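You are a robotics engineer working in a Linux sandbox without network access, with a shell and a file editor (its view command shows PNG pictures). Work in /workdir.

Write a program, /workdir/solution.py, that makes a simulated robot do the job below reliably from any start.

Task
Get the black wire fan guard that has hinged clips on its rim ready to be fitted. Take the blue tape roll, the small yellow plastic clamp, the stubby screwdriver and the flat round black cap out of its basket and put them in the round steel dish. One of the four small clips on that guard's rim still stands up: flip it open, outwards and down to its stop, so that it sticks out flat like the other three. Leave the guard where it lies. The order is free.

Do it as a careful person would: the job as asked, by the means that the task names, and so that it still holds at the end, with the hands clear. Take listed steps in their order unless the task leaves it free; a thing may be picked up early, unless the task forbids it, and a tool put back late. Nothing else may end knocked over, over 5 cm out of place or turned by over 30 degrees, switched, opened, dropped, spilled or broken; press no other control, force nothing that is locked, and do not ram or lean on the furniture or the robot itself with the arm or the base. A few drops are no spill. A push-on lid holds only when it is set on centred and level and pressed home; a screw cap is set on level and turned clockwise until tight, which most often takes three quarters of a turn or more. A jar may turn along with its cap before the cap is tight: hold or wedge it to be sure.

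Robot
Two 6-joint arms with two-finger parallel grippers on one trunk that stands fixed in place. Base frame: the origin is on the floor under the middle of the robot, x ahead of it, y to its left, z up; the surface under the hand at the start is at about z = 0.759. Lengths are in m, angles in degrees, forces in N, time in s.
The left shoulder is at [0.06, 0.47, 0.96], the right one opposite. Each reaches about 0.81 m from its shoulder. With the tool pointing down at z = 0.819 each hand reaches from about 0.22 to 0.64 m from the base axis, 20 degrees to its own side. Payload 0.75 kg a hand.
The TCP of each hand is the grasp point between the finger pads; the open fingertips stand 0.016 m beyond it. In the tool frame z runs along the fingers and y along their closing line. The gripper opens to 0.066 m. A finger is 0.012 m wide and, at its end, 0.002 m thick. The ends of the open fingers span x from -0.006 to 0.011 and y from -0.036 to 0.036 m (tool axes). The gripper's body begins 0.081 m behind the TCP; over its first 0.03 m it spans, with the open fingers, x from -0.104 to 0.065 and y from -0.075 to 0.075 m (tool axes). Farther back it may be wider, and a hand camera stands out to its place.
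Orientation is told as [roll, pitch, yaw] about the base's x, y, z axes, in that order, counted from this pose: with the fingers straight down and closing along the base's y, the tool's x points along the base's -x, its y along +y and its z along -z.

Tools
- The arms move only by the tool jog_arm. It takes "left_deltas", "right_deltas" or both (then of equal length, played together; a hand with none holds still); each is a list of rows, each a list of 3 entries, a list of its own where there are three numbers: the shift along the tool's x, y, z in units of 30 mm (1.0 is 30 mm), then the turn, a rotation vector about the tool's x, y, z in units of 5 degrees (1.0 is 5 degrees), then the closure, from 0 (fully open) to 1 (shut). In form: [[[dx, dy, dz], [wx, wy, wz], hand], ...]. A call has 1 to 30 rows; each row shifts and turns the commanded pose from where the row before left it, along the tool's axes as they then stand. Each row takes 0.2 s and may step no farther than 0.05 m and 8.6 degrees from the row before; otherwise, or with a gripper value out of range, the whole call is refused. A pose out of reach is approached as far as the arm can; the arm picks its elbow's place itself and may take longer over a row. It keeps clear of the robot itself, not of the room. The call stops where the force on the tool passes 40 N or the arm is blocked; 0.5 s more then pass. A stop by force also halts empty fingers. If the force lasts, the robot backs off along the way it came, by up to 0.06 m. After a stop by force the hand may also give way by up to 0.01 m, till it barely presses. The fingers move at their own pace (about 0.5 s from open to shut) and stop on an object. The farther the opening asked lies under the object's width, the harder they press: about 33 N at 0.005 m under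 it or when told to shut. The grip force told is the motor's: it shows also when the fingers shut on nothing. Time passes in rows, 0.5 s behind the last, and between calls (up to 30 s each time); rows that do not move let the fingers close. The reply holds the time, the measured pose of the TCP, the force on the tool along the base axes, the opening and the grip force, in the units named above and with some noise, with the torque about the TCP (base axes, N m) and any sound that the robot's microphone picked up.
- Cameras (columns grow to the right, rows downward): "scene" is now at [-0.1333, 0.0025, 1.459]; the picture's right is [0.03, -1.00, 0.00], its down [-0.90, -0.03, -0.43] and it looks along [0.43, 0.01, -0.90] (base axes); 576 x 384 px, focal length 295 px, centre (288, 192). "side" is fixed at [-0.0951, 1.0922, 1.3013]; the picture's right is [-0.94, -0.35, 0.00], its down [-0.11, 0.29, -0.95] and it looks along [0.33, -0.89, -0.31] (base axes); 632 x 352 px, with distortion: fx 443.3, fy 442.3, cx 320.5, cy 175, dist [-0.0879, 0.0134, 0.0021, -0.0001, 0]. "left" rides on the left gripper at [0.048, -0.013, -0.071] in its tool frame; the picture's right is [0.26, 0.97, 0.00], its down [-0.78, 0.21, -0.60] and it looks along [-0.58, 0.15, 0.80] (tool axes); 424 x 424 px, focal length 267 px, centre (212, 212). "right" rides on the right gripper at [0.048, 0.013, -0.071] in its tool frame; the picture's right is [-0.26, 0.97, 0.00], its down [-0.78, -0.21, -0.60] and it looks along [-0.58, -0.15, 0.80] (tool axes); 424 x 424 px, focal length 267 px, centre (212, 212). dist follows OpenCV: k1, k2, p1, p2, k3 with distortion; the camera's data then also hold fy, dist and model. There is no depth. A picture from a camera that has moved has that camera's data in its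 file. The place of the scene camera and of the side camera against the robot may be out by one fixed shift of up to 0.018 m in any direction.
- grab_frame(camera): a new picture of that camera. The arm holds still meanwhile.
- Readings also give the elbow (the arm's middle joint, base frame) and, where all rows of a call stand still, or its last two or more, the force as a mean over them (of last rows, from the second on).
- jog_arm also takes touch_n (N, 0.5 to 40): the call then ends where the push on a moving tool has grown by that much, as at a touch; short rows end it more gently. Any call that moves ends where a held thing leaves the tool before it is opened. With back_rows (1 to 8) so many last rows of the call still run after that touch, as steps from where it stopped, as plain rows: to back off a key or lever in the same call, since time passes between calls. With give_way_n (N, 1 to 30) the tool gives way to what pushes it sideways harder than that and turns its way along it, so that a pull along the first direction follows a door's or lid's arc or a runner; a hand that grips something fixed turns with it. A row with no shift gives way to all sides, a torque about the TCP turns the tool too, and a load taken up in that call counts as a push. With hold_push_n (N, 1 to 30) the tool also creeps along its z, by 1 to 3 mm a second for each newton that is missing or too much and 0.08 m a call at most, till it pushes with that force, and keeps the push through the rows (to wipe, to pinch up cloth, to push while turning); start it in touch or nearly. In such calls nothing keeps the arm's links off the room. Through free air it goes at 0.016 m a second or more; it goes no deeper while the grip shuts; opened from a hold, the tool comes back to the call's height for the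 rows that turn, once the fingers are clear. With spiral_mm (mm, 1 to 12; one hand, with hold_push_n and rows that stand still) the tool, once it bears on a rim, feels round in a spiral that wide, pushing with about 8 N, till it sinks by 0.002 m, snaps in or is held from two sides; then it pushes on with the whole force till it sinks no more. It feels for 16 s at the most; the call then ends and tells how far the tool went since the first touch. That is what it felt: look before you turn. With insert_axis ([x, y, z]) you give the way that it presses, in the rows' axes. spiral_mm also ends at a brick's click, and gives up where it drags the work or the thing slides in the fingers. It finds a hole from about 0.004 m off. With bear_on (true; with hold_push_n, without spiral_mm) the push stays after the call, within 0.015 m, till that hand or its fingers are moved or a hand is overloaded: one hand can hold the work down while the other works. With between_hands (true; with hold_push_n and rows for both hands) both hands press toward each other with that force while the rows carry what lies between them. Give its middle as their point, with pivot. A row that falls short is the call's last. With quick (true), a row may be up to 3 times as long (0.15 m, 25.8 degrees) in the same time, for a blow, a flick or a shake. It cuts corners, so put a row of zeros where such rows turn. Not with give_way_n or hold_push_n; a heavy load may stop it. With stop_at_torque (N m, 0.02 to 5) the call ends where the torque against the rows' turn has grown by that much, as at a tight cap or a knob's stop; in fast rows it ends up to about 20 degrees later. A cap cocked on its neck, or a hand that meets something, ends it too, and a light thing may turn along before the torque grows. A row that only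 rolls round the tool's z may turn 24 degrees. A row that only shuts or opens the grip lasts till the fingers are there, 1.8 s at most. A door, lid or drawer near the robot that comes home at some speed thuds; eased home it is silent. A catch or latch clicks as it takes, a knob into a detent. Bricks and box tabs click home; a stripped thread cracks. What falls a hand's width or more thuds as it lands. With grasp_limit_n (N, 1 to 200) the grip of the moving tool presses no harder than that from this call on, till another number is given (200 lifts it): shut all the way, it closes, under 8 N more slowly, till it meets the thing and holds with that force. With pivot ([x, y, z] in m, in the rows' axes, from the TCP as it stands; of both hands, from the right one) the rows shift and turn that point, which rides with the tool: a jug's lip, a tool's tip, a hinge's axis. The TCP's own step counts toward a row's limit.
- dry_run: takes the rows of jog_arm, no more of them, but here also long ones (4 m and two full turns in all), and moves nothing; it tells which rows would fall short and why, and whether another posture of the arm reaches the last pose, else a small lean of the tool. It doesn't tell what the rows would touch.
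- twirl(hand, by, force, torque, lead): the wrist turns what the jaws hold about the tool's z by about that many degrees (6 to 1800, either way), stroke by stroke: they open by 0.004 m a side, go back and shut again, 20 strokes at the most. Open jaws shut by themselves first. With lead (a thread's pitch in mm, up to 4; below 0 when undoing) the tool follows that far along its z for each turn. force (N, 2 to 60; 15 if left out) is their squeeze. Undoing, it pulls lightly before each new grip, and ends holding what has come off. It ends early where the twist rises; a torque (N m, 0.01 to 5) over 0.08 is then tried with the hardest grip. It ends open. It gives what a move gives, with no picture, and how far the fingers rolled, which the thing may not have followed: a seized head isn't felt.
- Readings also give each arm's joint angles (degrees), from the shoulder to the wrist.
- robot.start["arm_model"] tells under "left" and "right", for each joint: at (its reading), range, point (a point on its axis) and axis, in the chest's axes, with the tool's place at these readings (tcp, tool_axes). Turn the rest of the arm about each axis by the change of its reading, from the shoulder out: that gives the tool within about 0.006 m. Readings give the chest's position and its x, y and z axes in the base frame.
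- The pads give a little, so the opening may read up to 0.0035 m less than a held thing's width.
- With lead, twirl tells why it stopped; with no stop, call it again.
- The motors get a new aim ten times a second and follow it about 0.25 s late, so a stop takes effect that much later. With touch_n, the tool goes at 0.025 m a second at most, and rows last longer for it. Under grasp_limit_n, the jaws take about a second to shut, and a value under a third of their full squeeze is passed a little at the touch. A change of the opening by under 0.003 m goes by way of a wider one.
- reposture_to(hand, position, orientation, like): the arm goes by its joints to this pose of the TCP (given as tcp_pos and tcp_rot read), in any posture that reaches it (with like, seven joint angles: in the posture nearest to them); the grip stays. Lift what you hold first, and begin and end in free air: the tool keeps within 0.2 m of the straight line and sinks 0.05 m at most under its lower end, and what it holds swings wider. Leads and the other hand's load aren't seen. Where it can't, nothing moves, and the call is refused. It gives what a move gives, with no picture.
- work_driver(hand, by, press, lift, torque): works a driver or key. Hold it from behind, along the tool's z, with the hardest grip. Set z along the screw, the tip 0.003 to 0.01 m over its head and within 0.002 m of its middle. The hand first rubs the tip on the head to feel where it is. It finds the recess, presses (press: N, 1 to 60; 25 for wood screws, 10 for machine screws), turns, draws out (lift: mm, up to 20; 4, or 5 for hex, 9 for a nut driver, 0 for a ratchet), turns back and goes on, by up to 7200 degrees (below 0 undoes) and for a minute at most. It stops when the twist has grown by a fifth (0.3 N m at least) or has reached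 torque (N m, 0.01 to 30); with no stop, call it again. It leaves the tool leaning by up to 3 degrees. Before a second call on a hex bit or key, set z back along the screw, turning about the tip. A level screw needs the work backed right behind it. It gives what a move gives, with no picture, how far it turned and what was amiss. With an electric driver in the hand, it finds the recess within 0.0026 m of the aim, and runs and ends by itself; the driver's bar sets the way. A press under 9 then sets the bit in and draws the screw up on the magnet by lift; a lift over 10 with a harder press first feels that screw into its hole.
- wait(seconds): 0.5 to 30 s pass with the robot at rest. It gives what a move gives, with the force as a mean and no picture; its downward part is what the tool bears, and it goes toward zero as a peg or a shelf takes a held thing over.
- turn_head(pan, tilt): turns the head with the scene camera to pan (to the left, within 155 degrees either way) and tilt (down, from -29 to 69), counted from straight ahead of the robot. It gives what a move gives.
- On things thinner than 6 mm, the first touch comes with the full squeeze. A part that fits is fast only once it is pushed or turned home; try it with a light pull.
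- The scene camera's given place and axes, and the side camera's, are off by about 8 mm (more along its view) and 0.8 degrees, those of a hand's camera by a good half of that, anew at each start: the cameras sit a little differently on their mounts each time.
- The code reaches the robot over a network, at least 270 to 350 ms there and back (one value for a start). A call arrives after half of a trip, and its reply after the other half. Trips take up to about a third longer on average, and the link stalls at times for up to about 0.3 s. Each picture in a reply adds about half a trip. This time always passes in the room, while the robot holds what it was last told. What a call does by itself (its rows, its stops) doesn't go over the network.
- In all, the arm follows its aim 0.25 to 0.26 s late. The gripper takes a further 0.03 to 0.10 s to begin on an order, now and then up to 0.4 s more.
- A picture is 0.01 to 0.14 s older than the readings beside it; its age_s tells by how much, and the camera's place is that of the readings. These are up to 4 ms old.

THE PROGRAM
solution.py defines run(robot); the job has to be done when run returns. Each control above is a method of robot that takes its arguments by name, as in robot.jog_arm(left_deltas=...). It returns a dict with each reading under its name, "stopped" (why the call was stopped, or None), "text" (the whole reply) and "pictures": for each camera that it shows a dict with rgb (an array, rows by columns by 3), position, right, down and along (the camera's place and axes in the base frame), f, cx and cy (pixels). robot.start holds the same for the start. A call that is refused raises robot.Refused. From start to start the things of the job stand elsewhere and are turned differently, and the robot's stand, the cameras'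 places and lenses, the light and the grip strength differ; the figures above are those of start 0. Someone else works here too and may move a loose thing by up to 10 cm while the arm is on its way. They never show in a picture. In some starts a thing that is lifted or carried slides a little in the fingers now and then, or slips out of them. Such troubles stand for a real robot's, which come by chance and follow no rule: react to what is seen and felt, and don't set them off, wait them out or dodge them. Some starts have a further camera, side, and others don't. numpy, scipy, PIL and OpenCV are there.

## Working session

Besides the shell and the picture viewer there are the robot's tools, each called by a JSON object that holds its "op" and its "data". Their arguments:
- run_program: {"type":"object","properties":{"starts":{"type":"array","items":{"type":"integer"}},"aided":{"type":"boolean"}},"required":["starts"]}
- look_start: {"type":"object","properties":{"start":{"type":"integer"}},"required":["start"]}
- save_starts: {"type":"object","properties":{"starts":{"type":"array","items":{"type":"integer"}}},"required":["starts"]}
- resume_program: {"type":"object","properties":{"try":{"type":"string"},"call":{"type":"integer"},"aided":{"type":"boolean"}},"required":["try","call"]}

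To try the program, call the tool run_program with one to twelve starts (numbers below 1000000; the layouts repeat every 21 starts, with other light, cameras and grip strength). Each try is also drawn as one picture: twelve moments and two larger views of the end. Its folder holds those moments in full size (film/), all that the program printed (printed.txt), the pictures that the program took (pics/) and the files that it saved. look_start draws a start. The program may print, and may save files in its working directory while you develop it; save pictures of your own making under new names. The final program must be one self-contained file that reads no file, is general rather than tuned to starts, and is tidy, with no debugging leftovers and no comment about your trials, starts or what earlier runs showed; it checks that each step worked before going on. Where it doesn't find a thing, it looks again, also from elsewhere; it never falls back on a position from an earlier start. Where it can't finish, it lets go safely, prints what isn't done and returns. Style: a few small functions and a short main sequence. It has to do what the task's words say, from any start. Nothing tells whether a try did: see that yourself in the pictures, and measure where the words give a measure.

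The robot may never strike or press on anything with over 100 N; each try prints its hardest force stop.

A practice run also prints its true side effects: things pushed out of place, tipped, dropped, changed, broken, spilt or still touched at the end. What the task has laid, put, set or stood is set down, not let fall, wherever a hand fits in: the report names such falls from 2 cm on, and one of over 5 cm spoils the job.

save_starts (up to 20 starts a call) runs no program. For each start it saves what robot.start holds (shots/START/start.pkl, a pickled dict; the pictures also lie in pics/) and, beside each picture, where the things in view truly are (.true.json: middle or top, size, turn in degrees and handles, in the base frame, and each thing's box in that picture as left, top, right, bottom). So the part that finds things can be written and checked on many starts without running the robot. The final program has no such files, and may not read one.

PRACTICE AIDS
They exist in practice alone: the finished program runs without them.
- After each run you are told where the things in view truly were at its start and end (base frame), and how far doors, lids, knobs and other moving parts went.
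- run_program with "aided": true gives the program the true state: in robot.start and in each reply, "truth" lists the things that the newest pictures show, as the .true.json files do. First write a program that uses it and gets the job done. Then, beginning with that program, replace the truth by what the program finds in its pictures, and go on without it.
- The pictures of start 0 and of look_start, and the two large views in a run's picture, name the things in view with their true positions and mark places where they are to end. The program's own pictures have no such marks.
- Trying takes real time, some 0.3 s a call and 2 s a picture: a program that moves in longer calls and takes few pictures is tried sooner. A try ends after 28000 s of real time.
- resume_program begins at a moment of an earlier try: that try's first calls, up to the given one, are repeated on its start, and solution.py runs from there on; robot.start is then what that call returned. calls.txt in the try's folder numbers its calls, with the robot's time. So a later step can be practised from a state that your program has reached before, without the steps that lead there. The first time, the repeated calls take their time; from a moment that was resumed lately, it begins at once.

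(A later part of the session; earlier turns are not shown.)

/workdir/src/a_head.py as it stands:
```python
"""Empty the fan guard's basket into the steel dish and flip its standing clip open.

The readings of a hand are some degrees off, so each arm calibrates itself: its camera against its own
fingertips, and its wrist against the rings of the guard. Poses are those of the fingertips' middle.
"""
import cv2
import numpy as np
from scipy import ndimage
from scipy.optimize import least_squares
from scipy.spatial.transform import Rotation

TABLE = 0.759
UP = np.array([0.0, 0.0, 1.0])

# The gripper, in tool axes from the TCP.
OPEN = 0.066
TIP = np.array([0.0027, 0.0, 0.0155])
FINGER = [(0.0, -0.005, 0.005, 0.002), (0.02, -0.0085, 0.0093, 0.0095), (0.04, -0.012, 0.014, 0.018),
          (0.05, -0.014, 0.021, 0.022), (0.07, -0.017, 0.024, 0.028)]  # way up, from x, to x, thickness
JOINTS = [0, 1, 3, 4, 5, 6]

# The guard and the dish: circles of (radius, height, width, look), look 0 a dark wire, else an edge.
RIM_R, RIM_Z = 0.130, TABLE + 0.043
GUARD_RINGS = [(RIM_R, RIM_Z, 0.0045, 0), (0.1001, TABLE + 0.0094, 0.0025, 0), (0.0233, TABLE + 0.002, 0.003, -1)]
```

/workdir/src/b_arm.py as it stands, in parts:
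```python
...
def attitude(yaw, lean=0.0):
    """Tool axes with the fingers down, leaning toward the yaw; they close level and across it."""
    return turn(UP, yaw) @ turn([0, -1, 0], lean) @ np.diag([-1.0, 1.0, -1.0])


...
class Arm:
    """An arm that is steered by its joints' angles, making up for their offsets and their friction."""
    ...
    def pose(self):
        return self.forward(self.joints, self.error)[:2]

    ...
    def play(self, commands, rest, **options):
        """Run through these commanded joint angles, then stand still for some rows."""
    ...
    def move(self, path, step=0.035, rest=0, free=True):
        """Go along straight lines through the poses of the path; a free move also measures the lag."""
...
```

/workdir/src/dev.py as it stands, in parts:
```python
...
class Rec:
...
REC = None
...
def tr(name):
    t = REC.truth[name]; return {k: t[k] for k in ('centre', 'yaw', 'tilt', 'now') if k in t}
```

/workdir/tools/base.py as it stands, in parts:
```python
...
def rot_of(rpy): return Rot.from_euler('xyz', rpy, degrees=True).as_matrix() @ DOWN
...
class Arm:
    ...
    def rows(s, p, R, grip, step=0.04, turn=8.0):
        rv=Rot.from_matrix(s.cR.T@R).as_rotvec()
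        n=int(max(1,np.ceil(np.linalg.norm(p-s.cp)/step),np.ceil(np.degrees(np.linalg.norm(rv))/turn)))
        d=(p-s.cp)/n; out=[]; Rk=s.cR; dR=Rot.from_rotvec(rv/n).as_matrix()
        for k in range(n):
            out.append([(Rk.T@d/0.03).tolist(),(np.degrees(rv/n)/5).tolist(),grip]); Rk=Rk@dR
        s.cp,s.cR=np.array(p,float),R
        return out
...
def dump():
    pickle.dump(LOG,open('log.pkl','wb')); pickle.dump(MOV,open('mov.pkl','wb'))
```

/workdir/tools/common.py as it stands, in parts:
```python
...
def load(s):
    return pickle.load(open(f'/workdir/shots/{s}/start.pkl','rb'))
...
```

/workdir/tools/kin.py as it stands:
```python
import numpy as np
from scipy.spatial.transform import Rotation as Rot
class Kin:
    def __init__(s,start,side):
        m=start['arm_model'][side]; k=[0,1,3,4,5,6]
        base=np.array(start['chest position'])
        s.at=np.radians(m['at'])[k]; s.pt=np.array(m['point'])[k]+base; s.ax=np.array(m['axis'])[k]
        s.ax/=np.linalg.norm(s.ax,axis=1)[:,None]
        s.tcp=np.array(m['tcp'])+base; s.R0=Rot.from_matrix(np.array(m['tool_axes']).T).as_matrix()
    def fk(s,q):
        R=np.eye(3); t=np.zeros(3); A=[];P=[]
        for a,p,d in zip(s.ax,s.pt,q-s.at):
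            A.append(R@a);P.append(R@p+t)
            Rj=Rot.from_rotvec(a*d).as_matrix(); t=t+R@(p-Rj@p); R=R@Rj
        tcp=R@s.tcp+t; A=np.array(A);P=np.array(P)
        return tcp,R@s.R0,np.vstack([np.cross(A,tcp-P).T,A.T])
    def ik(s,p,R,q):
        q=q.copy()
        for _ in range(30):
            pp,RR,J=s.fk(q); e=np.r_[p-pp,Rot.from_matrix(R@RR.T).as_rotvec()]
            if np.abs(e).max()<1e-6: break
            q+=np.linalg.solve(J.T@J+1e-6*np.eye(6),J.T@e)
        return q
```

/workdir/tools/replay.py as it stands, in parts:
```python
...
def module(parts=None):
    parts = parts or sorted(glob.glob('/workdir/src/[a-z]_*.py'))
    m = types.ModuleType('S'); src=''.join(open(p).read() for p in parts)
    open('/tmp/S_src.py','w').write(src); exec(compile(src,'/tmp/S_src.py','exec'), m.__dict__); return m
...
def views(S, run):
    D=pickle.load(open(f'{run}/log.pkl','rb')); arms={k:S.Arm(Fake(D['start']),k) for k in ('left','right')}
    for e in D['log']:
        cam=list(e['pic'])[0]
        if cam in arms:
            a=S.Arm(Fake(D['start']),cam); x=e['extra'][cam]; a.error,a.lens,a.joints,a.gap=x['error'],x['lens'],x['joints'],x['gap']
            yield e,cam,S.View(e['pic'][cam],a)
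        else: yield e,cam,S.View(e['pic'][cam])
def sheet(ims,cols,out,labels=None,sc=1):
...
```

```bash
cd /workdir; cut -c1-210 runs/005_start0/dev.txt | sed "s/'centre'/c/g; s/'//g"
```

```text
[1 3s]    mv r [ 0.28 -0.42  0.95] err [-2.   2.6  1.3] [ 1.4 -0.6  0. ] gap 0.066 F [11.5, 4.5, 3.3]
[2 6s]    mv l [0.3401 0.2813 0.96  ] err [-1.3  0.2  1. ] [ 0.2 -0.3 -0.1] gap 0.066 F [1.2, 0.6, 6.4]
[4 10s]    mv l [0.305 0.23  0.96 ] err [-0.9  2.5 -2.1] [0.6 0.2 0.2] gap 0.066 F [-8.7, 10.3, -3.8]
[5 10s] lens [ 0.0493 -0.0133 -0.0684]
[5 10s] guard [0.3499 0.2265] 0.4453 [-0.1197  3.109 ] 0.0001 236
[5 10s] guard [0.3506 0.2283] 0.5367 [-0.3728  3.4594] 0.0002 251
[6 12s]    mv l [0.2904 0.1092 0.85  ] err [ 2.5 -0.1 -1.6] [0.1 0.2 0.2] gap 0.066 F [-7.0, 12.7, 2.3]
[7 14s]    mv l [0.2904 0.1092 0.85  ] err [ 1.2  0.2 -1.9] [ 0.2 -0.5 -0.3] gap 0.066 F [10.7, -14.3, -4.5]
[8 15s]    mv l [0.2904 0.1092 0.85  ] err [ 0.  -0.4  0.5] [-0.1 -0.3 -0.3] gap 0.066 F [5.0, -8.3, -7.2]
[9 15s] refit [ 0.0025 -0.0002] [-0.3584  3.7864] -0.0003 126
[10 17s]    mv l [0.3227 0.1145 0.8373] err [-0.8 -0.1  0.6] [-0.   0.1  0.4] gap 0.0 F [-9.9, 11.3, 2.0]
[11 18s]    mv l [0.3231 0.1164 0.8196] err [2.2 1.7 1.6] [ 0.1 -0.7 -0.4] gap 0.0 F [1.6, -2.9, 6.4]
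[12 20s]    mv l [0.3231 0.1164 0.8196] err [-0.7  0.8 -1.1] [0.1 0.1 0.1] gap 0.0 F [-4.3, 7.7, 2.6]
[13 21s]    mv l [0.3231 0.1164 0.8196] err [-0.3  2.1 -1.1] [ 0.7  0.1 -0.2] gap 0.0 F [-9.1, 13.0, 1.4]
[14 22s]    mv l [0.3231 0.1164 0.8196] err [0.3 0.2 0.9] [-0.1  0.  -0. ] gap 0.0 F [10.0, -15.2, -4.4]
[15 24s]    mv l [0.3204 0.1054 0.8217] err [ 1.4  3.2 -1.5] [ 0.5 -0.1 -0. ] gap 0.0 F [-8.2, 12.8, 1.1]
[17 24s] arc -10 {c: [0.327, 0.099, 0.815], now: 0.0} {c: [0.36, 0.23, 0.784], yaw: 0.0, tilt: 0}
[18 26s]    mv l [0.3183 0.097  0.8213] err [-0.   3.2 -2.2] [ 0.8  0.2 -0. ] gap 0.0 F [-8.6, 14.7, 0.5]
[20 26s] arc 15 {c: [0.327, 0.098, 0.814], now: 6.4} {c: [0.36, 0.23, 0.784], yaw: 0.0, tilt: 0}
[21 29s]    mv l [0.3165 0.0895 0.8173] err [-0.1  3.  -1.8] [0.4 0.3 0.1] gap 0.0 F [-7.2, 13.3, 3.5]
[23 29s] arc 40 {c: [0.326, 0.094, 0.811], now: 29.4} {c: [0.36, 0.23, 0.784], yaw: 0.0, tilt: 0}
[24 32s]    mv l [0.3154 0.0852 0.812 ] err [-0.2  2.1 -2.6] [0.3 0.2 0.1] gap 0.0 F [-7.9, 13.9, 3.5]
[26 32s] arc 60 {c: [0.325, 0.091, 0.805], now: 58.7} {c: [0.36, 0.23, 0.784], yaw: 0.0, tilt: 0}
[27 34s]    mv l [0.3149 0.0829 0.8055] err [-0.1  3.  -2.9] [0.6 0.3 0.2] gap 0.0 F [-7.0, 14.6, 4.2]
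[29 34s] arc 80 {c: [0.325, 0.09, 0.799], now: 81.6} {c: [0.36, 0.23, 0.784], yaw: 0.0, tilt: 0}
[30 36s]    mv l [0.3148 0.0827 0.8003] err [ 0.2  1.9 -1.9] [ 0.4  0.2 -0. ] gap 0.0 F [-7.1, 12.9, 4.7]
[32 36s] arc 95 {c: [0.326, 0.089, 0.796], now: 90.0} {c: [0.359, 0.229, 0.785], yaw: 0.0, tilt: 1}
[33 39s]    mv l [0.315  0.0833 0.7968] err [ 1.  -0.5 -0. ] [ 0.1 -0.2 -0. ] gap 0.0 F [2.4, -1.0, 8.0]
[35 39s] arc 105 {c: [0.327, 0.088, 0.794], now: 90.0} {c: [0.358, 0.228, 0.785], yaw: 1.0, tilt: 2}
[36 41s]    mv l [0.3152 0.0844 0.7935] err [ 0.7 -1.6  1.2] [-0.1 -0.2 -0.3] gap 0.0 F [1.1, -4.6, 8.6]
[38 41s] arc 115 {c: [0.327, 0.087, 0.792], now: 90.0} {c: [0.358, 0.228, 0.786], yaw: 1.0, tilt: 3}
[39 43s]    mv l [0.3152 0.0844 0.8435] err [-0.9  2.  -2.4] [0.5 0.3 0. ] gap 0.0 F [-0.3, -1.1, -9.8]
[41 45s] refit [ 0.0039 -0.0007] [-0.4704  3.6451] -0.0005 97
[41 45s] {c: [0.324, 0.09, 0.797], now: 90.0} {c: [0.36, 0.229, 0.784], yaw: -1.0, tilt: 0}
[42 48s]    mv l [0.3906 0.1763 0.825 ] err [-0.5  0.3 -0.9] [-0.1  0.3 -0. ] gap 0.066 F [-0.1, -1.3, 6.1]
[43 48s] refit [ 0.0012 -0.0011] [-0.134   3.2848] 0.0004 87
[44 50s]    mv l [0.3906 0.1763 0.7905] err [ 1.4  1.3 -0.8] [ 0.1 -0.4 -0. ] gap 0.066 F [2.8, -2.1, 6.2]
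[45 51s]    mv l [0.3906 0.1763 0.7905] err [-0.7  0.7 -1.7] [0.2 0.  0. ] gap 0.066 F [-11.2, 10.4, 3.7]
[46 52s]    mv l [0.3906 0.1763 0.7905] err [-0.5 -0.3  0.5] [-0.2  0.2  0. ] gap 0.066 F [-1.4, -0.7, -9.4]
[47 54s]    mv l [0.3906 0.1763 0.7655] err [ 0.2 -0.1  1.5] [0.1 0.3 0. ] gap 0.066 F [2.7, -1.0, 6.1]
[49 56s]    mv l [0.3906 0.1763 0.7595] err [ 0.7 -0.8  4.5] [0.1 0.  0.3] gap 0.0658 F [-2.4, 3.3, 13.1]
[50 56s] {c: [0.361, 0.228, 0.786], yaw: -1.0, tilt: 2}
[51 58s]    mv l [0.3906 0.1763 0.7655] err [-1.   0.   0.9] [0.  0.6 0.2] gap 0.066 F [1.9, -3.4, -9.1]
[52 60s] gap 0.0481 32.9
[54 62s]    mv l [0.3906 0.1763 0.7855] err [ 1.2 -0.4  2.1] [-0. -0.  0.] gap 0.0481 F [-0.1, 0.6, -9.2]
[55 62s] base cap {c: [0.402, 0.178, 0.789], yaw: -91.0, tilt: 2} {c: [0.36, 0.229, 0.784], yaw: -1.0, tilt: 0} 0.0481
[56 65s]    mv l [0.2906 0.0383 0.7805] err [-0.8 -0.9 -1. ] [ 0.5 -0.  -0.4] gap 0.0481 F [1.0, -1.8, 5.2]
[58 68s]    mv l [0.2906 0.0383 0.7585] err [ 0.1 -0.3  3.8] [-0.1  0.2  0.1] gap 0.0481 F [1.4, -4.5, 11.3]
[59 68s] base cap {c: [0.301, 0.042, 0.763], yaw: -91.0, tilt: 0} 0.0481
[61 71s]    mv l [0.2906 0.0383 0.83  ] err [ 1.1  0.3 -2.8] [-0.1 -0.3  0.2] gap 0.0601 F [0.9, 0.3, -8.7]
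[63 72s] base cap {c: [0.301, 0.042, 0.763], yaw: -91.0, tilt: 0}
[64 75s]    mv l [0.3096 0.1773 0.825 ] err [-0.2 -0.3  1.2] [-0.3 -0.1  0.2] gap 0.066 F [9.0, -13.4, -4.5]
[65 76s]    mv l [0.3096 0.1773 0.825 ] err [ 1.1 -1.   3.2] [-0.2 -0.2  0. ] gap 0.066 F [-8.3, 9.6, 0.6]
[66 77s]    mv l [0.3096 0.1773 0.825 ] err [-0.5  0.5 -0.3] [-0.  0.  0.] gap 0.066 F [2.1, -0.5, 6.0]
[67 77s] refit [ 0.0016 -0.0026] [-0.4086  3.529 ] 0.0003 108
[68 79s]    mv l [0.3096 0.1773 0.79  ] err [ 1.3 -1.6  0.5] [ 0.2  0.3 -0. ] gap 0.0351 F [0.6, -1.4, 6.2]
[69 80s]    mv l [0.3096 0.1773 0.79  ] err [-1.1  1.5 -2. ] [ 0.1  0.2 -0. ] gap 0.0351 F [10.3, -12.1, -6.8]
[70 82s]    mv l [0.3096 0.1773 0.79  ] err [ 2.9 -2.2  2.6] [-0.2 -0.2  0.1] gap 0.0351 F [0.3, 0.6, -10.8]
[71 83s]    mv l [0.3096 0.1773 0.79  ] err [-0.  -0.1 -0.3] [-0.2 -0.2 -0.1] gap 0.0351 F [10.4, -11.0, -5.8]
[72 85s]    mv l [0.3096 0.1773 0.765 ] err [-1.2 -0.5  1.1] [-0.2  0.1 -0.1] gap 0.0351 F [-1.5, 0.2, 5.2]
[74 87s]    mv l [0.3096 0.1773 0.759 ] err [ 2.  -0.8  5.4] [-0.3 -0.5  0.3] gap 0.0351 F [-5.3, 5.0, 11.7]
[75 87s] {c: [0.358, 0.231, 0.785], yaw: 2.0, tilt: 2}
[76 89s]    mv l [0.3096 0.1773 0.765 ] err [ 0.3 -1.   1.1] [-0.3  0.2 -0.1] gap 0.0351 F [2.7, -2.3, -9.0]
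[77 90s] gap 0.013 33.2
[79 92s]    mv l [0.3096 0.1773 0.785 ] err [ 0.6  1.  -0.7] [-0.  -0.1 -0.1] gap 0.013 F [-0.8, 0.4, -10.4]
[80 92s] plain yoke clamp {c: [0.32, 0.18, 0.785], yaw: -43.0, tilt: 3} {c: [0.359, 0.231, 0.784], yaw: 2.0, tilt: 0} 0.013
[81 95s]    mv l [ 0.2906 -0.0317  0.78  ] err [-1.1 -0.4 -0.6] [0.2 0.3 0.1] gap 0.013 F [2.5, -3.3, 5.2]
[83 98s]    mv l [ 0.2906 -0.0317  0.758 ] err [-0.  -0.1  4.4] [-0.  -0.2 -0.4] gap 0.0127 F [1.2, -3.6, 10.0]
[84 98s] plain yoke clamp {c: [0.301, -0.029, 0.762], yaw: -44.0, tilt: 1} 0.0127
[86 101s]    mv l [ 0.2906 -0.0317  0.83  ] err [-1.2  3.  -6.8] [ 0.7  0.3 -0.1] gap 0.0247 F [0.4, -0.6, -7.7]
[88 103s] plain yoke clamp {c: [0.302, -0.03, 0.762], yaw: -44.0, tilt: 0}
[89 106s]    mv l [0.3536 0.2603 0.825 ] err [ 0.2 -1.4  2.3] [-0.9 -0.3  0.6] gap 0.066 F [9.3, -6.6, -6.0]
[90 107s]    mv l [0.3536 0.2603 0.825 ] err [ 4.  -2.9  6.1] [-0.7 -0.8  0.4] gap 0.066 F [-9.2, 8.0, 0.4]
[91 109s]    mv l [0.3536 0.2603 0.825 ] err [ 0.  -0.4  0.2] [-0.2 -0.  -0.3] gap 0.066 F [2.0, -1.3, 6.3]
[92 109s] refit [-0.0022  0.0017] [-0.3243  3.4231] 0.0009 112
[93 110s]    mv l [0.3536 0.2603 0.794 ] err [-0.6  0.3  0.8] [-0.   0.2 -0.3] gap 0.0559 F [1.3, -1.7, 6.5]
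[94 112s]    mv l [0.3536 0.2603 0.769 ] err [-0.3  0.3 -0.9] [ 0.2 -0.   0.2] gap 0.0559 F [2.4, -0.4, 6.2]
[96 114s] gap 0.0338 33.5
[98 116s]    mv l [0.3536 0.2603 0.789 ] err [-1.5 -0.4  0.4] [-0.1  0.4  0.6] gap 0.0338 F [-0.8, -0.6, -11.8]
[99 116s] stubby screwdriver {c: [0.387, 0.261, 0.8], yaw: 1.0, tilt: 2} {c: [0.358, 0.231, 0.784], yaw: 3.0, tilt: 0} 0.0338
[100 120s]    mv l [0.3906 0.0183 0.784 ] err [-0.4  2.2 -5.7] [1.1 0.1 0.2] gap 0.0338 F [-2.8, 3.9, 3.7]
[102 122s]    mv l [0.3906 0.0183 0.762 ] err [ 1.1 -0.7  2.5] [-0.1 -0.2 -0.1] gap 0.0338 F [8.8, -11.7, 10.9]
[103 122s] stubby screwdriver {c: [0.427, 0.019, 0.776], yaw: 0.0, tilt: 2} 0.0338
[105 126s]    mv l [0.3906 0.0183 0.83  ] err [ -0.6   2.3 -10.6] [0.7 0.5 0.2] gap 0.0458 F [0.4, -0.2, -7.3]
[107 127s] stubby screwdriver {c: [0.427, 0.02, 0.775], yaw: 0.0, tilt: 0}
[108 130s]    mv l [0.2976 0.2798 0.825 ] err [ 1.5 -1.   1.5] [-0.9 -0.8 -0.2] gap 0.0658 F [9.5, -9.4, -5.9]
[109 131s]    mv l [0.2976 0.2798 0.825 ] err [ 3.9 -2.7  4.6] [-0.6 -1.   0.3] gap 0.0658 F [-8.5, 8.1, 0.8]
[110 132s]    mv l [0.2976 0.2798 0.825 ] err [-1.   0.5  0. ] [0.3 0.3 0.4] gap 0.0658 F [0.6, -1.1, 4.5]
[111 132s] refit [-0.0032 -0.0007] [-0.3308  3.4182] 0.0004 127
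[112 134s]    mv l [0.2976 0.2798 0.794 ] err [-1.2  0.7 -0.1] [0.3 0.5 0.4] gap 0.0317 F [1.0, -1.3, 7.5]
[113 135s]    mv l [0.2976 0.2798 0.794 ] err [-1.2  0.7  0.1] [-0.4 -0.1 -0.3] gap 0.0317 F [8.4, -9.1, -7.6]
[114 137s]    mv l [0.2976 0.2798 0.794 ] err [ 1.7 -0.3  1.2] [-0.1 -0.3 -0.3] gap 0.0317 F [-8.3, 8.1, 2.8]
[115 138s]    mv l [0.2976 0.2798 0.794 ] err [-3.1  2.  -1.2] [ 0.1  0.3 -0.1] gap 0.0317 F [2.0, -0.9, 5.5]
[116 140s]    mv l [0.2976 0.2798 0.769 ] err [-1.1  1.3  0.9] [0.2 0.1 0.3] gap 0.0317 F [-8.4, 7.0, 6.9]
[118 142s] gap 0.0135 33.4
[120 144s]    mv l [0.2976 0.2798 0.789 ] err [ 0.6 -0.6  2.3] [-0.2 -0.2  0.3] gap 0.0135 F [-0.1, 0.4, -10.9]
[121 144s] insulating tape {c: [0.31, 0.257, 0.795], yaw: -85.0, tilt: 1} {c: [0.358, 0.231, 0.784], yaw: 3.0, tilt: 0} 0.0135
[122 147s]    mv l [0.4606 0.0583 0.784 ] err [-1.9  3.3 -2.5] [ 0.5  0.8 -0.1] gap 0.0135 F [3.4, -3.1, 4.7]
[124 150s]    mv l [0.4606 0.0583 0.762 ] err [ 1.5 -0.3  6.4] [-0.1 -0.   0. ] gap 0.0138 F [-13.6, 15.9, 11.9]
[125 150s] insulating tape {c: [0.473, 0.035, 0.774], yaw: -85.0, tilt: 11} 0.0138
[127 153s]    mv l [0.4606 0.0583 0.83  ] err [ -2.7   1.2 -11.7] [ 0.9  0.9 -0.2] gap 0.026 F [0.6, -0.6, -8.1]
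[129 155s] insulating tape {c: [0.472, 0.037, 0.775], yaw: -85.0, tilt: 13}
[130 159s]    mv l [0.28 0.42 0.95] err [ 1.5 -3.2  6.2] [-1.1 -1.9 -0.2] gap 0.0658 F [11.8, -4.4, 0.5]
[132 162s]    mv r [ 0.3  -0.05  0.94] err [-0.8 -0.1  3.1] [ 0.4 -0.2 -0.8] gap 0.066 F [-9.0, -18.2, -4.7]
[134 164s]    mv r [0.33 0.   0.88] err [-2.9  1.2 -0.7] [-0.4  0.2  0.2] gap 0.066 F [-13.3, -22.7, -2.1]
[135 164s] lens [ 0.0463  0.0133 -0.0644]
[135 164s] guard [0.3539 0.2338] 0.4975 [-0.8759 -0.5845] 0.0027 237
[135 164s] guard [0.3559 0.2319] 0.5759 [-0.9189 -0.6578] 0.0033 233
[136 167s]    mv r [0.3   0.04  0.815] err [-1.5 -1.1 -0.1] [-0.3  0.3 -0.1] gap 0.066 F [-2.3, -5.4, 3.0]
[137 168s]    mv r [0.3   0.04  0.815] err [ 0.2  1.9 -0.1] [ 0.4 -0.1  0.3] gap 0.066 F [0.6, 3.3, 2.8]
[138 170s]    mv r [0.3   0.04  0.815] err [ 0.8  0.6 -0.1] [ 0.1 -0.1  0.1] gap 0.066 F [-1.8, -2.6, -2.7]
[140 172s]    mv r [ 0.3   -0.03   0.815] err [-1.5 -2.4 -6.5] [-0.8  0.4  0.3] gap 0.066 F [9.4, 20.3, -4.8]
[141 173s]    mv r [ 0.3   -0.03   0.815] err [ 0.6 -0.2 -0.1] [ 0.1 -0.   0.2] gap 0.066 F [8.5, 15.9, -5.3]
[143 175s]    mv r [0.4   0.02  0.815] err [-0.9  0.7 -1.1] [ 0.2  0.1 -0.3] gap 0.066 F [-17.2, -23.6, 0.4]
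[144 177s]    mv r [0.4   0.02  0.815] err [ 0.7 -0.3 -0.8] [-0.2  0.3  0.2] gap 0.066 F [3.8, 6.8, 2.6]
[146 179s]    mv r [ 0.33 -0.03  0.87] err [ 4.   1.5 -0.1] [-0.2  0.1 -0.2] gap 0.066 F [12.4, 20.6, -1.4]
[147 181s]    mv r [ 0.3171 -0.1765  0.93  ] err [-2.6 -5.   0. ] [ 0.6 -0.1  0.2] gap 0.066 F [10.3, 13.4, 0.0]
[149 184s]    mv r [ 0.328 -0.155  0.86 ] err [-4.2 -4.1  0.7] [ 0.4 -0.1 -0. ] gap 0.066 F [-8.1, -10.0, 1.3]
[151 188s]    mv r [ 0.338 -0.155  0.84 ] err [0.1 1.7 0.5] [ 0.1 -0.4  0.7] gap 0.066 F [-9.8, -12.5, 0.9]
[153 191s]    mv r [ 0.354 -0.167  0.88 ] err [-1.4  0.6 -1.7] [ 0.2  0.3 -0.2] gap 0.066 F [-2.0, 0.5, -9.2]
[155 198s]    mv r [ 0.3074 -0.1292  0.85  ] err [ 2.  -1.3  1. ] [  0.1   0.1 -91.3] gap 0.066 F [3.0, 2.3, 6.2]
[158 206s]    mv r [ 0.338 -0.155  0.82 ] err [ 23.9 -18.9 -38.9] [ 29.4   8.3 160.5] gap 0.0655 F [-15.1, -10.1, 8.9]
```

```bash
cd /workdir; export OMP_NUM_THREADS=1; cat > /tmp/a.py <<'E'
import sys; sys.path.insert(0,'tools')
from replay import *
S=module()
V=list(views(S,'runs/005_start0')); print([(e['n'],c[0]) for e,c,v in V])
pick=[9,17,23,29,35,41,43,48,53,57,67,73,78,92,95,97,111,117,119,123]
D={e['n']:list(e['pic'].values())[0]['rgb'] for e,c,v in V}
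sheet([255*(D[n]/255.)**0.8 for n in pick],5,'/tmp/m.png',pick,sc=0.75)
E
python3 /tmp/a.py
cat > /tmp/b.py <<'E'
import sys; sys.path.insert(0,'tools')
from kin import *; from base import rot_of
import pickle
np.set_printoptions(precision=2,suppress=True,linewidth=160,sign=' ')
for s,side in ((0,'left'),(1,'left'),(6,'right')):
    st=pickle.load(open(f'runs/004_start{s}/start.pkl','rb')); M=pickle.load(open(f'runs/004_start{s}/mov.pkl','rb'))
    K=Kin(st,side); prev=None; rows=[]
    for i,(sd,cp,cR,r) in enumerate(M[:28]):
        if sd!=side: continue
        q=np.radians(r[side+'_joint angles'])[[0,1,3,4,5,6]]
        p=np.array(r[side+'_tcp_pos']);R=rot_of(r[side+'_tcp_rot'])
        qr=K.ik(p,R,q); qc=K.ik(cp,cR,q)
        if prev is not None and np.degrees(qr[2])>30:
            pb=cp+0.2*(prev[0]-cp); Rb=Rot.from_rotvec(0.2*Rot.from_matrix(prev[1]@cR.T).as_rotvec()).as_matrix()@cR
            v=np.degrees(qc-K.ik(pb,Rb,qc)); reach=np.linalg.norm((p-0.2*R[:,2]-K.pt[1])[:2])
            rows.append(np.r_[v,np.degrees(qr-qc),reach])
        prev=(cp,cR)
    A=np.array(rows)
    for j in range(6):
        o=[]
        for sg in (-1,1):
            m=A[:,j]*sg>0.25
            o.append(f'n{m.sum()} mean {A[m,6+j].mean():.2f} sd {A[m,6+j].std():.2f} slope/reach {np.polyfit(A[m,12],A[m,6+j],1)[0]:.1f} slope/speed {np.polyfit(np.abs(A[m,j]),A[m,6+j],1)[0]:.2f}')
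        print(s,j,' | '.join(o))
E
python3 /tmp/b.py
```

```text
[(3, 'l'), (5, 'l'), (9, 'l'), (16, 's'), (17, 'l'), (19, 's'), (20, 'l'), (22, 's'), (23, 'l'), (25, 's'), (26, 'l'), (28, 's'), (29, 'l'), (31, 's'), (32, 'l'), (34, 's'), (35, 'l'), (37, 's'), (38, 'l'), (41, 'l'), (43, 'l'), (48, 'l'), (50, 'l'), (53, 'l'), (55, 'l'), (57, 'l'), (59, 'l'), (63, 'l'), (67, 'l'), (73, 'l'), (75, 'l'), (78, 'l'), (80, 'l'), (82, 'l'), (84, 'l'), (88, 'l'), (92, 'l'), (95, 'l'), (97, 'l'), (99, 'l'), (101, 'l'), (103, 'l'), (107, 'l'), (111, 'l'), (117, 'l'), (119, 'l'), (121, 'l'), (123, 'l'), (125, 'l'), (129, 'l'), (131, 's'), (133, 'r'), (135, 'r'), (139, 'r'), (142, 'r'), (145, 'r'), (148, 'r'), (150, 'r'), (152, 'r'), (154, 'r'), (156, 'r'), (159, 'r')]
0 0 n7 mean 0.25 sd 0.08 slope/reach 2.4 slope/speed 0.01 | n9 mean -0.15 sd 0.07 slope/reach -0.3 slope/speed 0.05
0 1 n13 mean 1.58 sd 0.39 slope/reach 2.4 slope/speed 0.07 | n11 mean -0.24 sd 0.30 slope/reach -0.1 slope/speed -0.03
0 2 n14 mean 0.12 sd 0.15 slope/reach -0.8 slope/speed -0.00 | n12 mean -0.53 sd 0.20 slope/reach 0.2 slope/speed 0.01
0 3 n10 mean -0.11 sd 0.05 slope/reach 0.3 slope/speed -0.00 | n14 mean -0.37 sd 0.14 slope/reach -3.2 slope/speed -0.07
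0 4 n15 mean 0.31 sd 0.14 slope/reach 0.3 slope/speed 0.02 | n11 mean -0.07 sd 0.17 slope/reach -0.7 slope/speed -0.01
0 5 n15 mean 0.29 sd 0.16 slope/reach -1.3 slope/speed 0.01 | n11 mean -0.13 sd 0.17 slope/reach 2.3 slope/speed 0.00
1 0 n7 mean 0.18 sd 0.09 slope/reach 2.2 slope/speed -0.04 | n9 mean -0.12 sd 0.06 slope/reach 1.0 slope/speed -0.05
1 1 n13 mean 1.71 sd 0.51 slope/reach 3.5 slope/speed 0.08 | n10 mean -0.20 sd 0.54 slope/reach -1.7 slope/speed -0.07
1 2 n14 mean 0.03 sd 0.24 slope/reach -4.9 slope/speed -0.02 | n12 mean -0.73 sd 0.15 slope/reach -0.7 slope/speed 0.01
1 3 n10 mean -0.24 sd 0.10 slope/reach -0.3 slope/speed 0.00 | n14 mean -0.42 sd 0.17 slope/reach -2.8 slope/speed -0.04
1 4 n15 mean 0.38 sd 0.19 slope/reach -0.3 slope/speed -0.02 | n11 mean 0.09 sd 0.15 slope/reach 3.1 slope/speed 0.02
1 5 n15 mean 0.16 sd 0.14 slope/reach -1.6 slope/speed 0.00 | n11 mean -0.15 sd 0.19 slope/reach 2.9 slope/speed -0.01
6 0 n12 mean -0.08 sd 0.23 slope/reach 1.9 slope/speed 0.08 | n9 mean -0.33 sd 0.18 slope/reach -0.3 slope/speed 0.09
6 1 n13 mean 1.53 sd 0.69 slope/reach -9.5 slope/speed 0.08 | n10 mean -0.70 sd 0.62 slope/reach -10.5 slope/speed -0.25
6 2 n11 mean 1.17 sd 1.16 slope/reach 20.7 slope/speed 0.29 | n14 mean 0.48 sd 1.12 slope/reach 23.3 slope/speed 0.05
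6 3 n10 mean -0.05 sd 0.17 slope/reach -0.9 slope/speed -0.06 | n10 mean -0.16 sd 0.16 slope/reach -0.8 slope/speed -0.04
6 4 n15 mean -0.19 sd 0.66 slope/reach -4.9 slope/speed 0.08 | n10 mean -0.64 sd 0.68 slope/reach -12.3 slope/speed -0.24
6 5 n14 mean -0.43 sd 0.66 slope/reach -3.2 slope/speed -0.02 | n11 mean -0.91 sd 0.70 slope/reach -0.6 slope/speed -0.05
```

View /tmp/m.png

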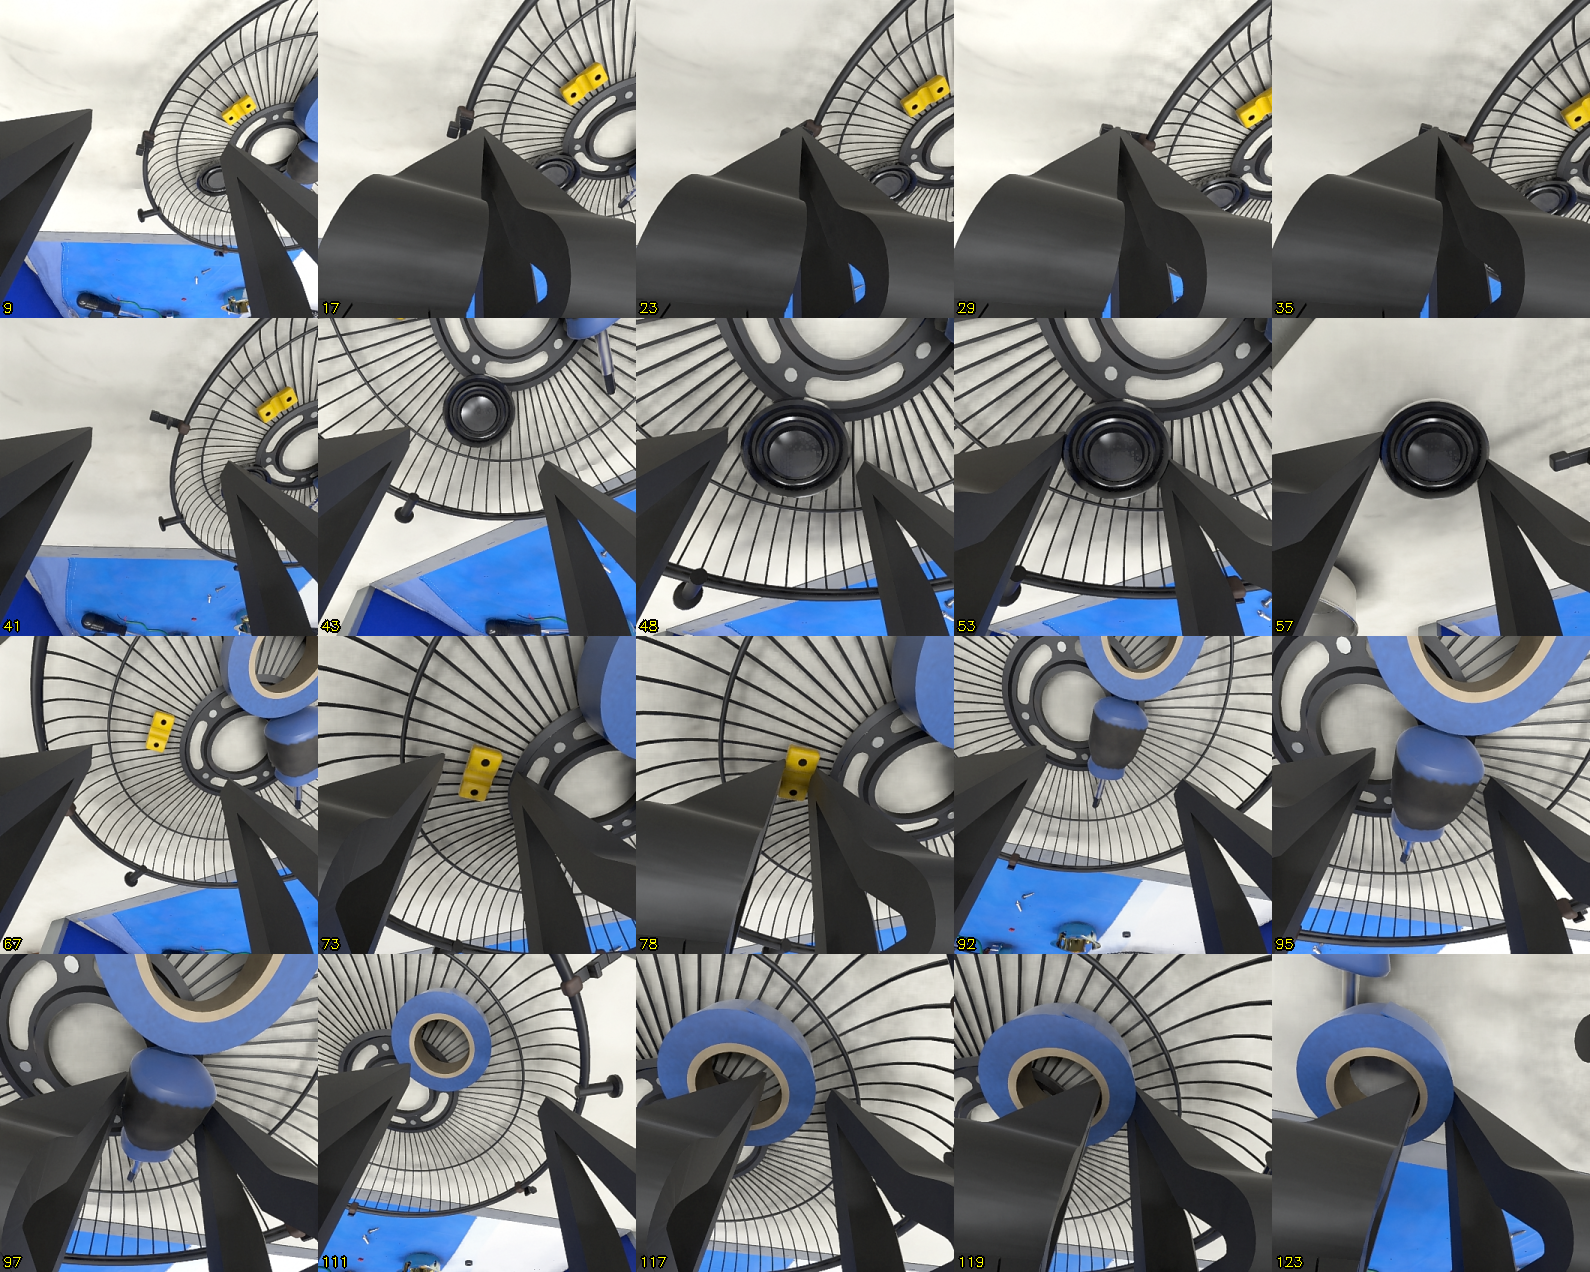

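```bash
cd /workdir; cat > src/exp2.py <<'E'
def run(robot):
    global REC
    robot = REC = Rec(robot)
    rng = np.random.default_rng(0); out = []
    L, R = Arm(robot, 'left'), Arm(robot, 'right')
    R.move([(np.array([0.28, -0.42, 0.95]), attitude(0.3))])
    lag0 = np.radians([[0.2, 1.65, 0.15, -0.1, 0.35, 0.25], [-0.15, -0.3, -0.6, -0.4, -0.05, -0.1]])
    for k in range(24):
        p = np.array([rng.uniform(0.28, 0.42), rng.uniform(0.0, 0.27), rng.uniform(0.85, 0.88)]); A = attitude(rng.uniform(-1.2, 0.3))
        def mv(kind, path, **kw):
            L.lag = lag0.copy(); q0, c0, w0 = L.joints.copy(), L.command.copy(), L.way.copy()
            L.move(path, free=False, **kw)
            out.append(dict(kind=kind, q0=q0, c0=c0, w0=w0, q=L.joints.copy(), c=L.command.copy(), w=L.way.copy(), goal=path[-1][0], p=L.pose()[0]))
        mv('long', [(p + [0, 0, 0.04], A)], rest=k % 2 * 2)
        mv('down', [(p + [0, 0, 0.02], A)], step=0.007, rest=k % 2 * 2)
        mv('small', [(L.pose()[0] + rng.uniform(-0.003, 0.003, 3), A)], rest=1 + k % 2 * 2)
        mv('down2', [(p, A)], step=0.007, rest=k % 2 * 2)
        q0 = L.joints.copy(); L.play([], 3); out[-1]['creep'] = L.joints - q0
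    _pk.dump(out, open('mv.pkl', 'wb'))
E
cat src/a_head.py src/b_arm.py src/c_view.py src/dev.py src/exp2.py > solution.py
```

```text
(no output)
```

{"op": "run_program", "data": {"starts": [1,2,3]}}

```text
start 1: the program ran to its end; ended at 209 s after 121 calls; force stops 0; side effects: none; picture: runs/006_start1/film.png
truly, at the start (base frame, m): base cap middle [0.45, 0.13, 0.768], turned -90.0 degrees; steel parts dish middle [0.38, -0.127, 0.78], turned 98.0 degrees; plain yoke clamp middle [0.37, 0.13, 0.767], turned -45.0 degrees; insulating tape middle [0.36, 0.21, 0.773], turned -90.0 degrees; stubby screwdriver middle [0.44, 0.21, 0.779], turned 0.0 degrees; left front guard clip middle [0.377, 0.049, 0.815], turned to 0.0 degrees (shut 0.0, open 90.0); right back guard clip middle [0.468, 0.311, 0.797], turned to 90.0 degrees (shut 0.0, open 90.0); left back guard clip middle [0.3, 0.272, 0.797], turned to 90.0 degrees (shut 0.0, open 90.0); rear fan guard middle [0.41, 0.18, 0.784], turned 0.0 degrees; right front guard clip middle [0.549, 0.145, 0.797], turned to 90.0 degrees (shut 0.0, open 90.0); worn bearing middle [0.777, 0.342, 0.763], turned -90.0 degrees; front end shield middle [0.79, 0.251, 0.772], turned -38.0 degrees
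truly, at the end (base frame, m): base cap middle [0.45, 0.13, 0.768], turned -90.0 degrees; steel parts dish middle [0.38, -0.127, 0.78], turned 98.0 degrees; plain yoke clamp middle [0.37, 0.13, 0.767], turned -45.0 degrees; insulating tape middle [0.36, 0.21, 0.773], turned -90.0 degrees; stubby screwdriver middle [0.44, 0.21, 0.779], turned 0.0 degrees; left front guard clip middle [0.377, 0.049, 0.815], turned to 0.0 degrees (shut 0.0, open 90.0); rear fan guard middle [0.41, 0.18, 0.784], turned 0.0 degrees; left back guard clip middle [0.3, 0.272, 0.797], turned to 90.0 degrees (shut 0.0, open 90.0); right front guard clip middle [0.549, 0.145, 0.797], turned to 90.0 degrees (shut 0.0, open 90.0); right back guard clip middle [0.468, 0.311, 0.797], turned to 90.0 degrees (shut 0.0, open 90.0); meter switch middle [0.666, -0.36, 0.782], turned to 0.0 degrees (shut 0.0, open 90.0)
truly, parts that move: left front guard clip turns from 0 (shut) to 90 (open) degrees: 0 at the start, 0 to 0 on the way, 0 at the end; right back guard clip turns from 0 (shut) to 90 (open) degrees: 90 at the start, 90 to 90 on the way, 90 at the end; left back guard clip turns from 0 (shut) to 90 (open) degrees: 90 at the start, 90 to 90 on the way, 90 at the end; right front guard clip turns from 0 (shut) to 90 (open) degrees: 90 at the start, 90 to 90 on the way, 90 at the end; meter switch turns from 0 (shut) to 90 (open) degrees: 0 at the start, 0 to 0 on the way, 0 at the end

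start 2: the program ran to its end; ended at 207 s after 121 calls; force stops 0; side effects: none; picture: runs/006_start2/film.png
truly, at the start (base frame, m): base cap middle [0.45, 0.13, 0.768], turned -90.0 degrees; steel parts dish middle [0.461, -0.11, 0.78], turned 13.0 degrees; plain yoke clamp middle [0.37, 0.13, 0.767], turned -45.0 degrees; insulating tape middle [0.36, 0.21, 0.773], turned -90.0 degrees; stubby screwdriver middle [0.44, 0.21, 0.779], turned 0.0 degrees; left front guard clip middle [0.377, 0.049, 0.815], turned to 0.0 degrees (shut 0.0, open 90.0); left back guard clip middle [0.3, 0.272, 0.797], turned to 90.0 degrees (shut 0.0, open 90.0); rear fan guard middle [0.41, 0.18, 0.784], turned 0.0 degrees; right back guard clip middle [0.468, 0.311, 0.797], turned to 90.0 degrees (shut 0.0, open 90.0); right front guard clip middle [0.549, 0.145, 0.797], turned to 90.0 degrees (shut 0.0, open 90.0)
truly, at the end (base frame, m): base cap middle [0.45, 0.13, 0.768], turned -90.0 degrees; steel parts dish middle [0.461, -0.11, 0.78], turned 13.0 degrees; plain yoke clamp middle [0.37, 0.13, 0.767], turned -45.0 degrees; insulating tape middle [0.36, 0.21, 0.773], turned -90.0 degrees; stubby screwdriver middle [0.44, 0.21, 0.779], turned 0.0 degrees; left front guard clip middle [0.377, 0.049, 0.815], turned to 0.0 degrees (shut 0.0, open 90.0); rear fan guard middle [0.41, 0.18, 0.784], turned 0.0 degrees; left back guard clip middle [0.3, 0.272, 0.797], turned to 90.0 degrees (shut 0.0, open 90.0); right front guard clip middle [0.549, 0.145, 0.797], turned to 90.0 degrees (shut 0.0, open 90.0); right back guard clip middle [0.468, 0.311, 0.797], turned to 90.0 degrees (shut 0.0, open 90.0); meter switch middle [0.666, -0.36, 0.782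], turned to 0.0 degrees (shut 0.0, open 90.0)
truly, parts that move: left front guard clip turns from 0 (shut) to 90 (open) degrees: 0 at the start, 0 to 0 on the way, 0 at the end; left back guard clip turns from 0 (shut) to 90 (open) degrees: 90 at the start, 90 to 90 on the way, 90 at the end; right back guard clip turns from 0 (shut) to 90 (open) degrees: 90 at the start, 90 to 90 on the way, 90 at the end; right front guard clip turns from 0 (shut) to 90 (open) degrees: 90 at the start, 90 to 90 on the way, 90 at the end; meter switch turns from 0 (shut) to 90 (open) degrees: 0 at the start, 0 to 0 on the way, 0 at the end

start 3: the program ran to its end; ended at 205 s after 121 calls; force stops 0; side effects: none; picture: runs/006_start3/film.png
truly, at the start (base frame, m): base cap middle [0.45, 0.13, 0.768], turned -90.0 degrees; steel parts dish middle [0.417, -0.213, 0.78], turned -43.0 degrees; plain yoke clamp middle [0.37, 0.13, 0.767], turned -45.0 degrees; insulating tape middle [0.36, 0.21, 0.773], turned -90.0 degrees; stubby screwdriver middle [0.44, 0.21, 0.779], turned 0.0 degrees; left front guard clip middle [0.377, 0.049, 0.815], turned to 0.0 degrees (shut 0.0, open 90.0); left back guard clip middle [0.3, 0.272, 0.797], turned to 90.0 degrees (shut 0.0, open 90.0); rear fan guard middle [0.41, 0.18, 0.784], turned 0.0 degrees; right back guard clip middle [0.468, 0.311, 0.797], turned to 90.0 degrees (shut 0.0, open 90.0); right front guard clip middle [0.549, 0.145, 0.797], turned to 90.0 degrees (shut 0.0, open 90.0); long self-tapping screw middle [0.679, 0.16, 0.763], turned -154.0 degrees
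truly, at the end (base frame, m): base cap middle [0.45, 0.13, 0.768], turned -90.0 degrees; steel parts dish middle [0.417, -0.213, 0.78], turned -43.0 degrees; plain yoke clamp middle [0.37, 0.13, 0.767], turned -45.0 degrees; insulating tape middle [0.36, 0.21, 0.773], turned -90.0 degrees; stubby screwdriver middle [0.44, 0.21, 0.779], turned 0.0 degrees; left front guard clip middle [0.377, 0.049, 0.815], turned to 0.0 degrees (shut 0.0, open 90.0); rear fan guard middle [0.41, 0.18, 0.784], turned 0.0 degrees; left back guard clip middle [0.3, 0.272, 0.797], turned to 90.0 degrees (shut 0.0, open 90.0); right front guard clip middle [0.549, 0.145, 0.797], turned to 90.0 degrees (shut 0.0, open 90.0); right back guard clip middle [0.468, 0.311, 0.797], turned to 90.0 degrees (shut 0.0, open 90.0); long self-tapping screw middle [0.679, 0.16, 0.763], turned -154.0 degrees; motor screw middle [0.719, 0.147, 0.763], turned 93.0 degrees; meter switch middle [0.666, -0.36, 0.782], turned to 0.0 degrees (shut 0.0, open 90.0)
truly, parts that move: left front guard clip turns from 0 (shut) to 90 (open) degrees: 0 at the start, 0 to 0 on the way, 0 at the end; left back guard clip turns from 0 (shut) to 90 (open) degrees: 90 at the start, 90 to 90 on the way, 90 at the end; right back guard clip turns from 0 (shut) to 90 (open) degrees: 90 at the start, 90 to 90 on the way, 90 at the end; right front guard clip turns from 0 (shut) to 90 (open) degrees: 90 at the start, 90 to 90 on the way, 90 at the end; meter switch turns from 0 (shut) to 90 (open) degrees: 0 at the start, 0 to 0 on the way, 0 at the end
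```

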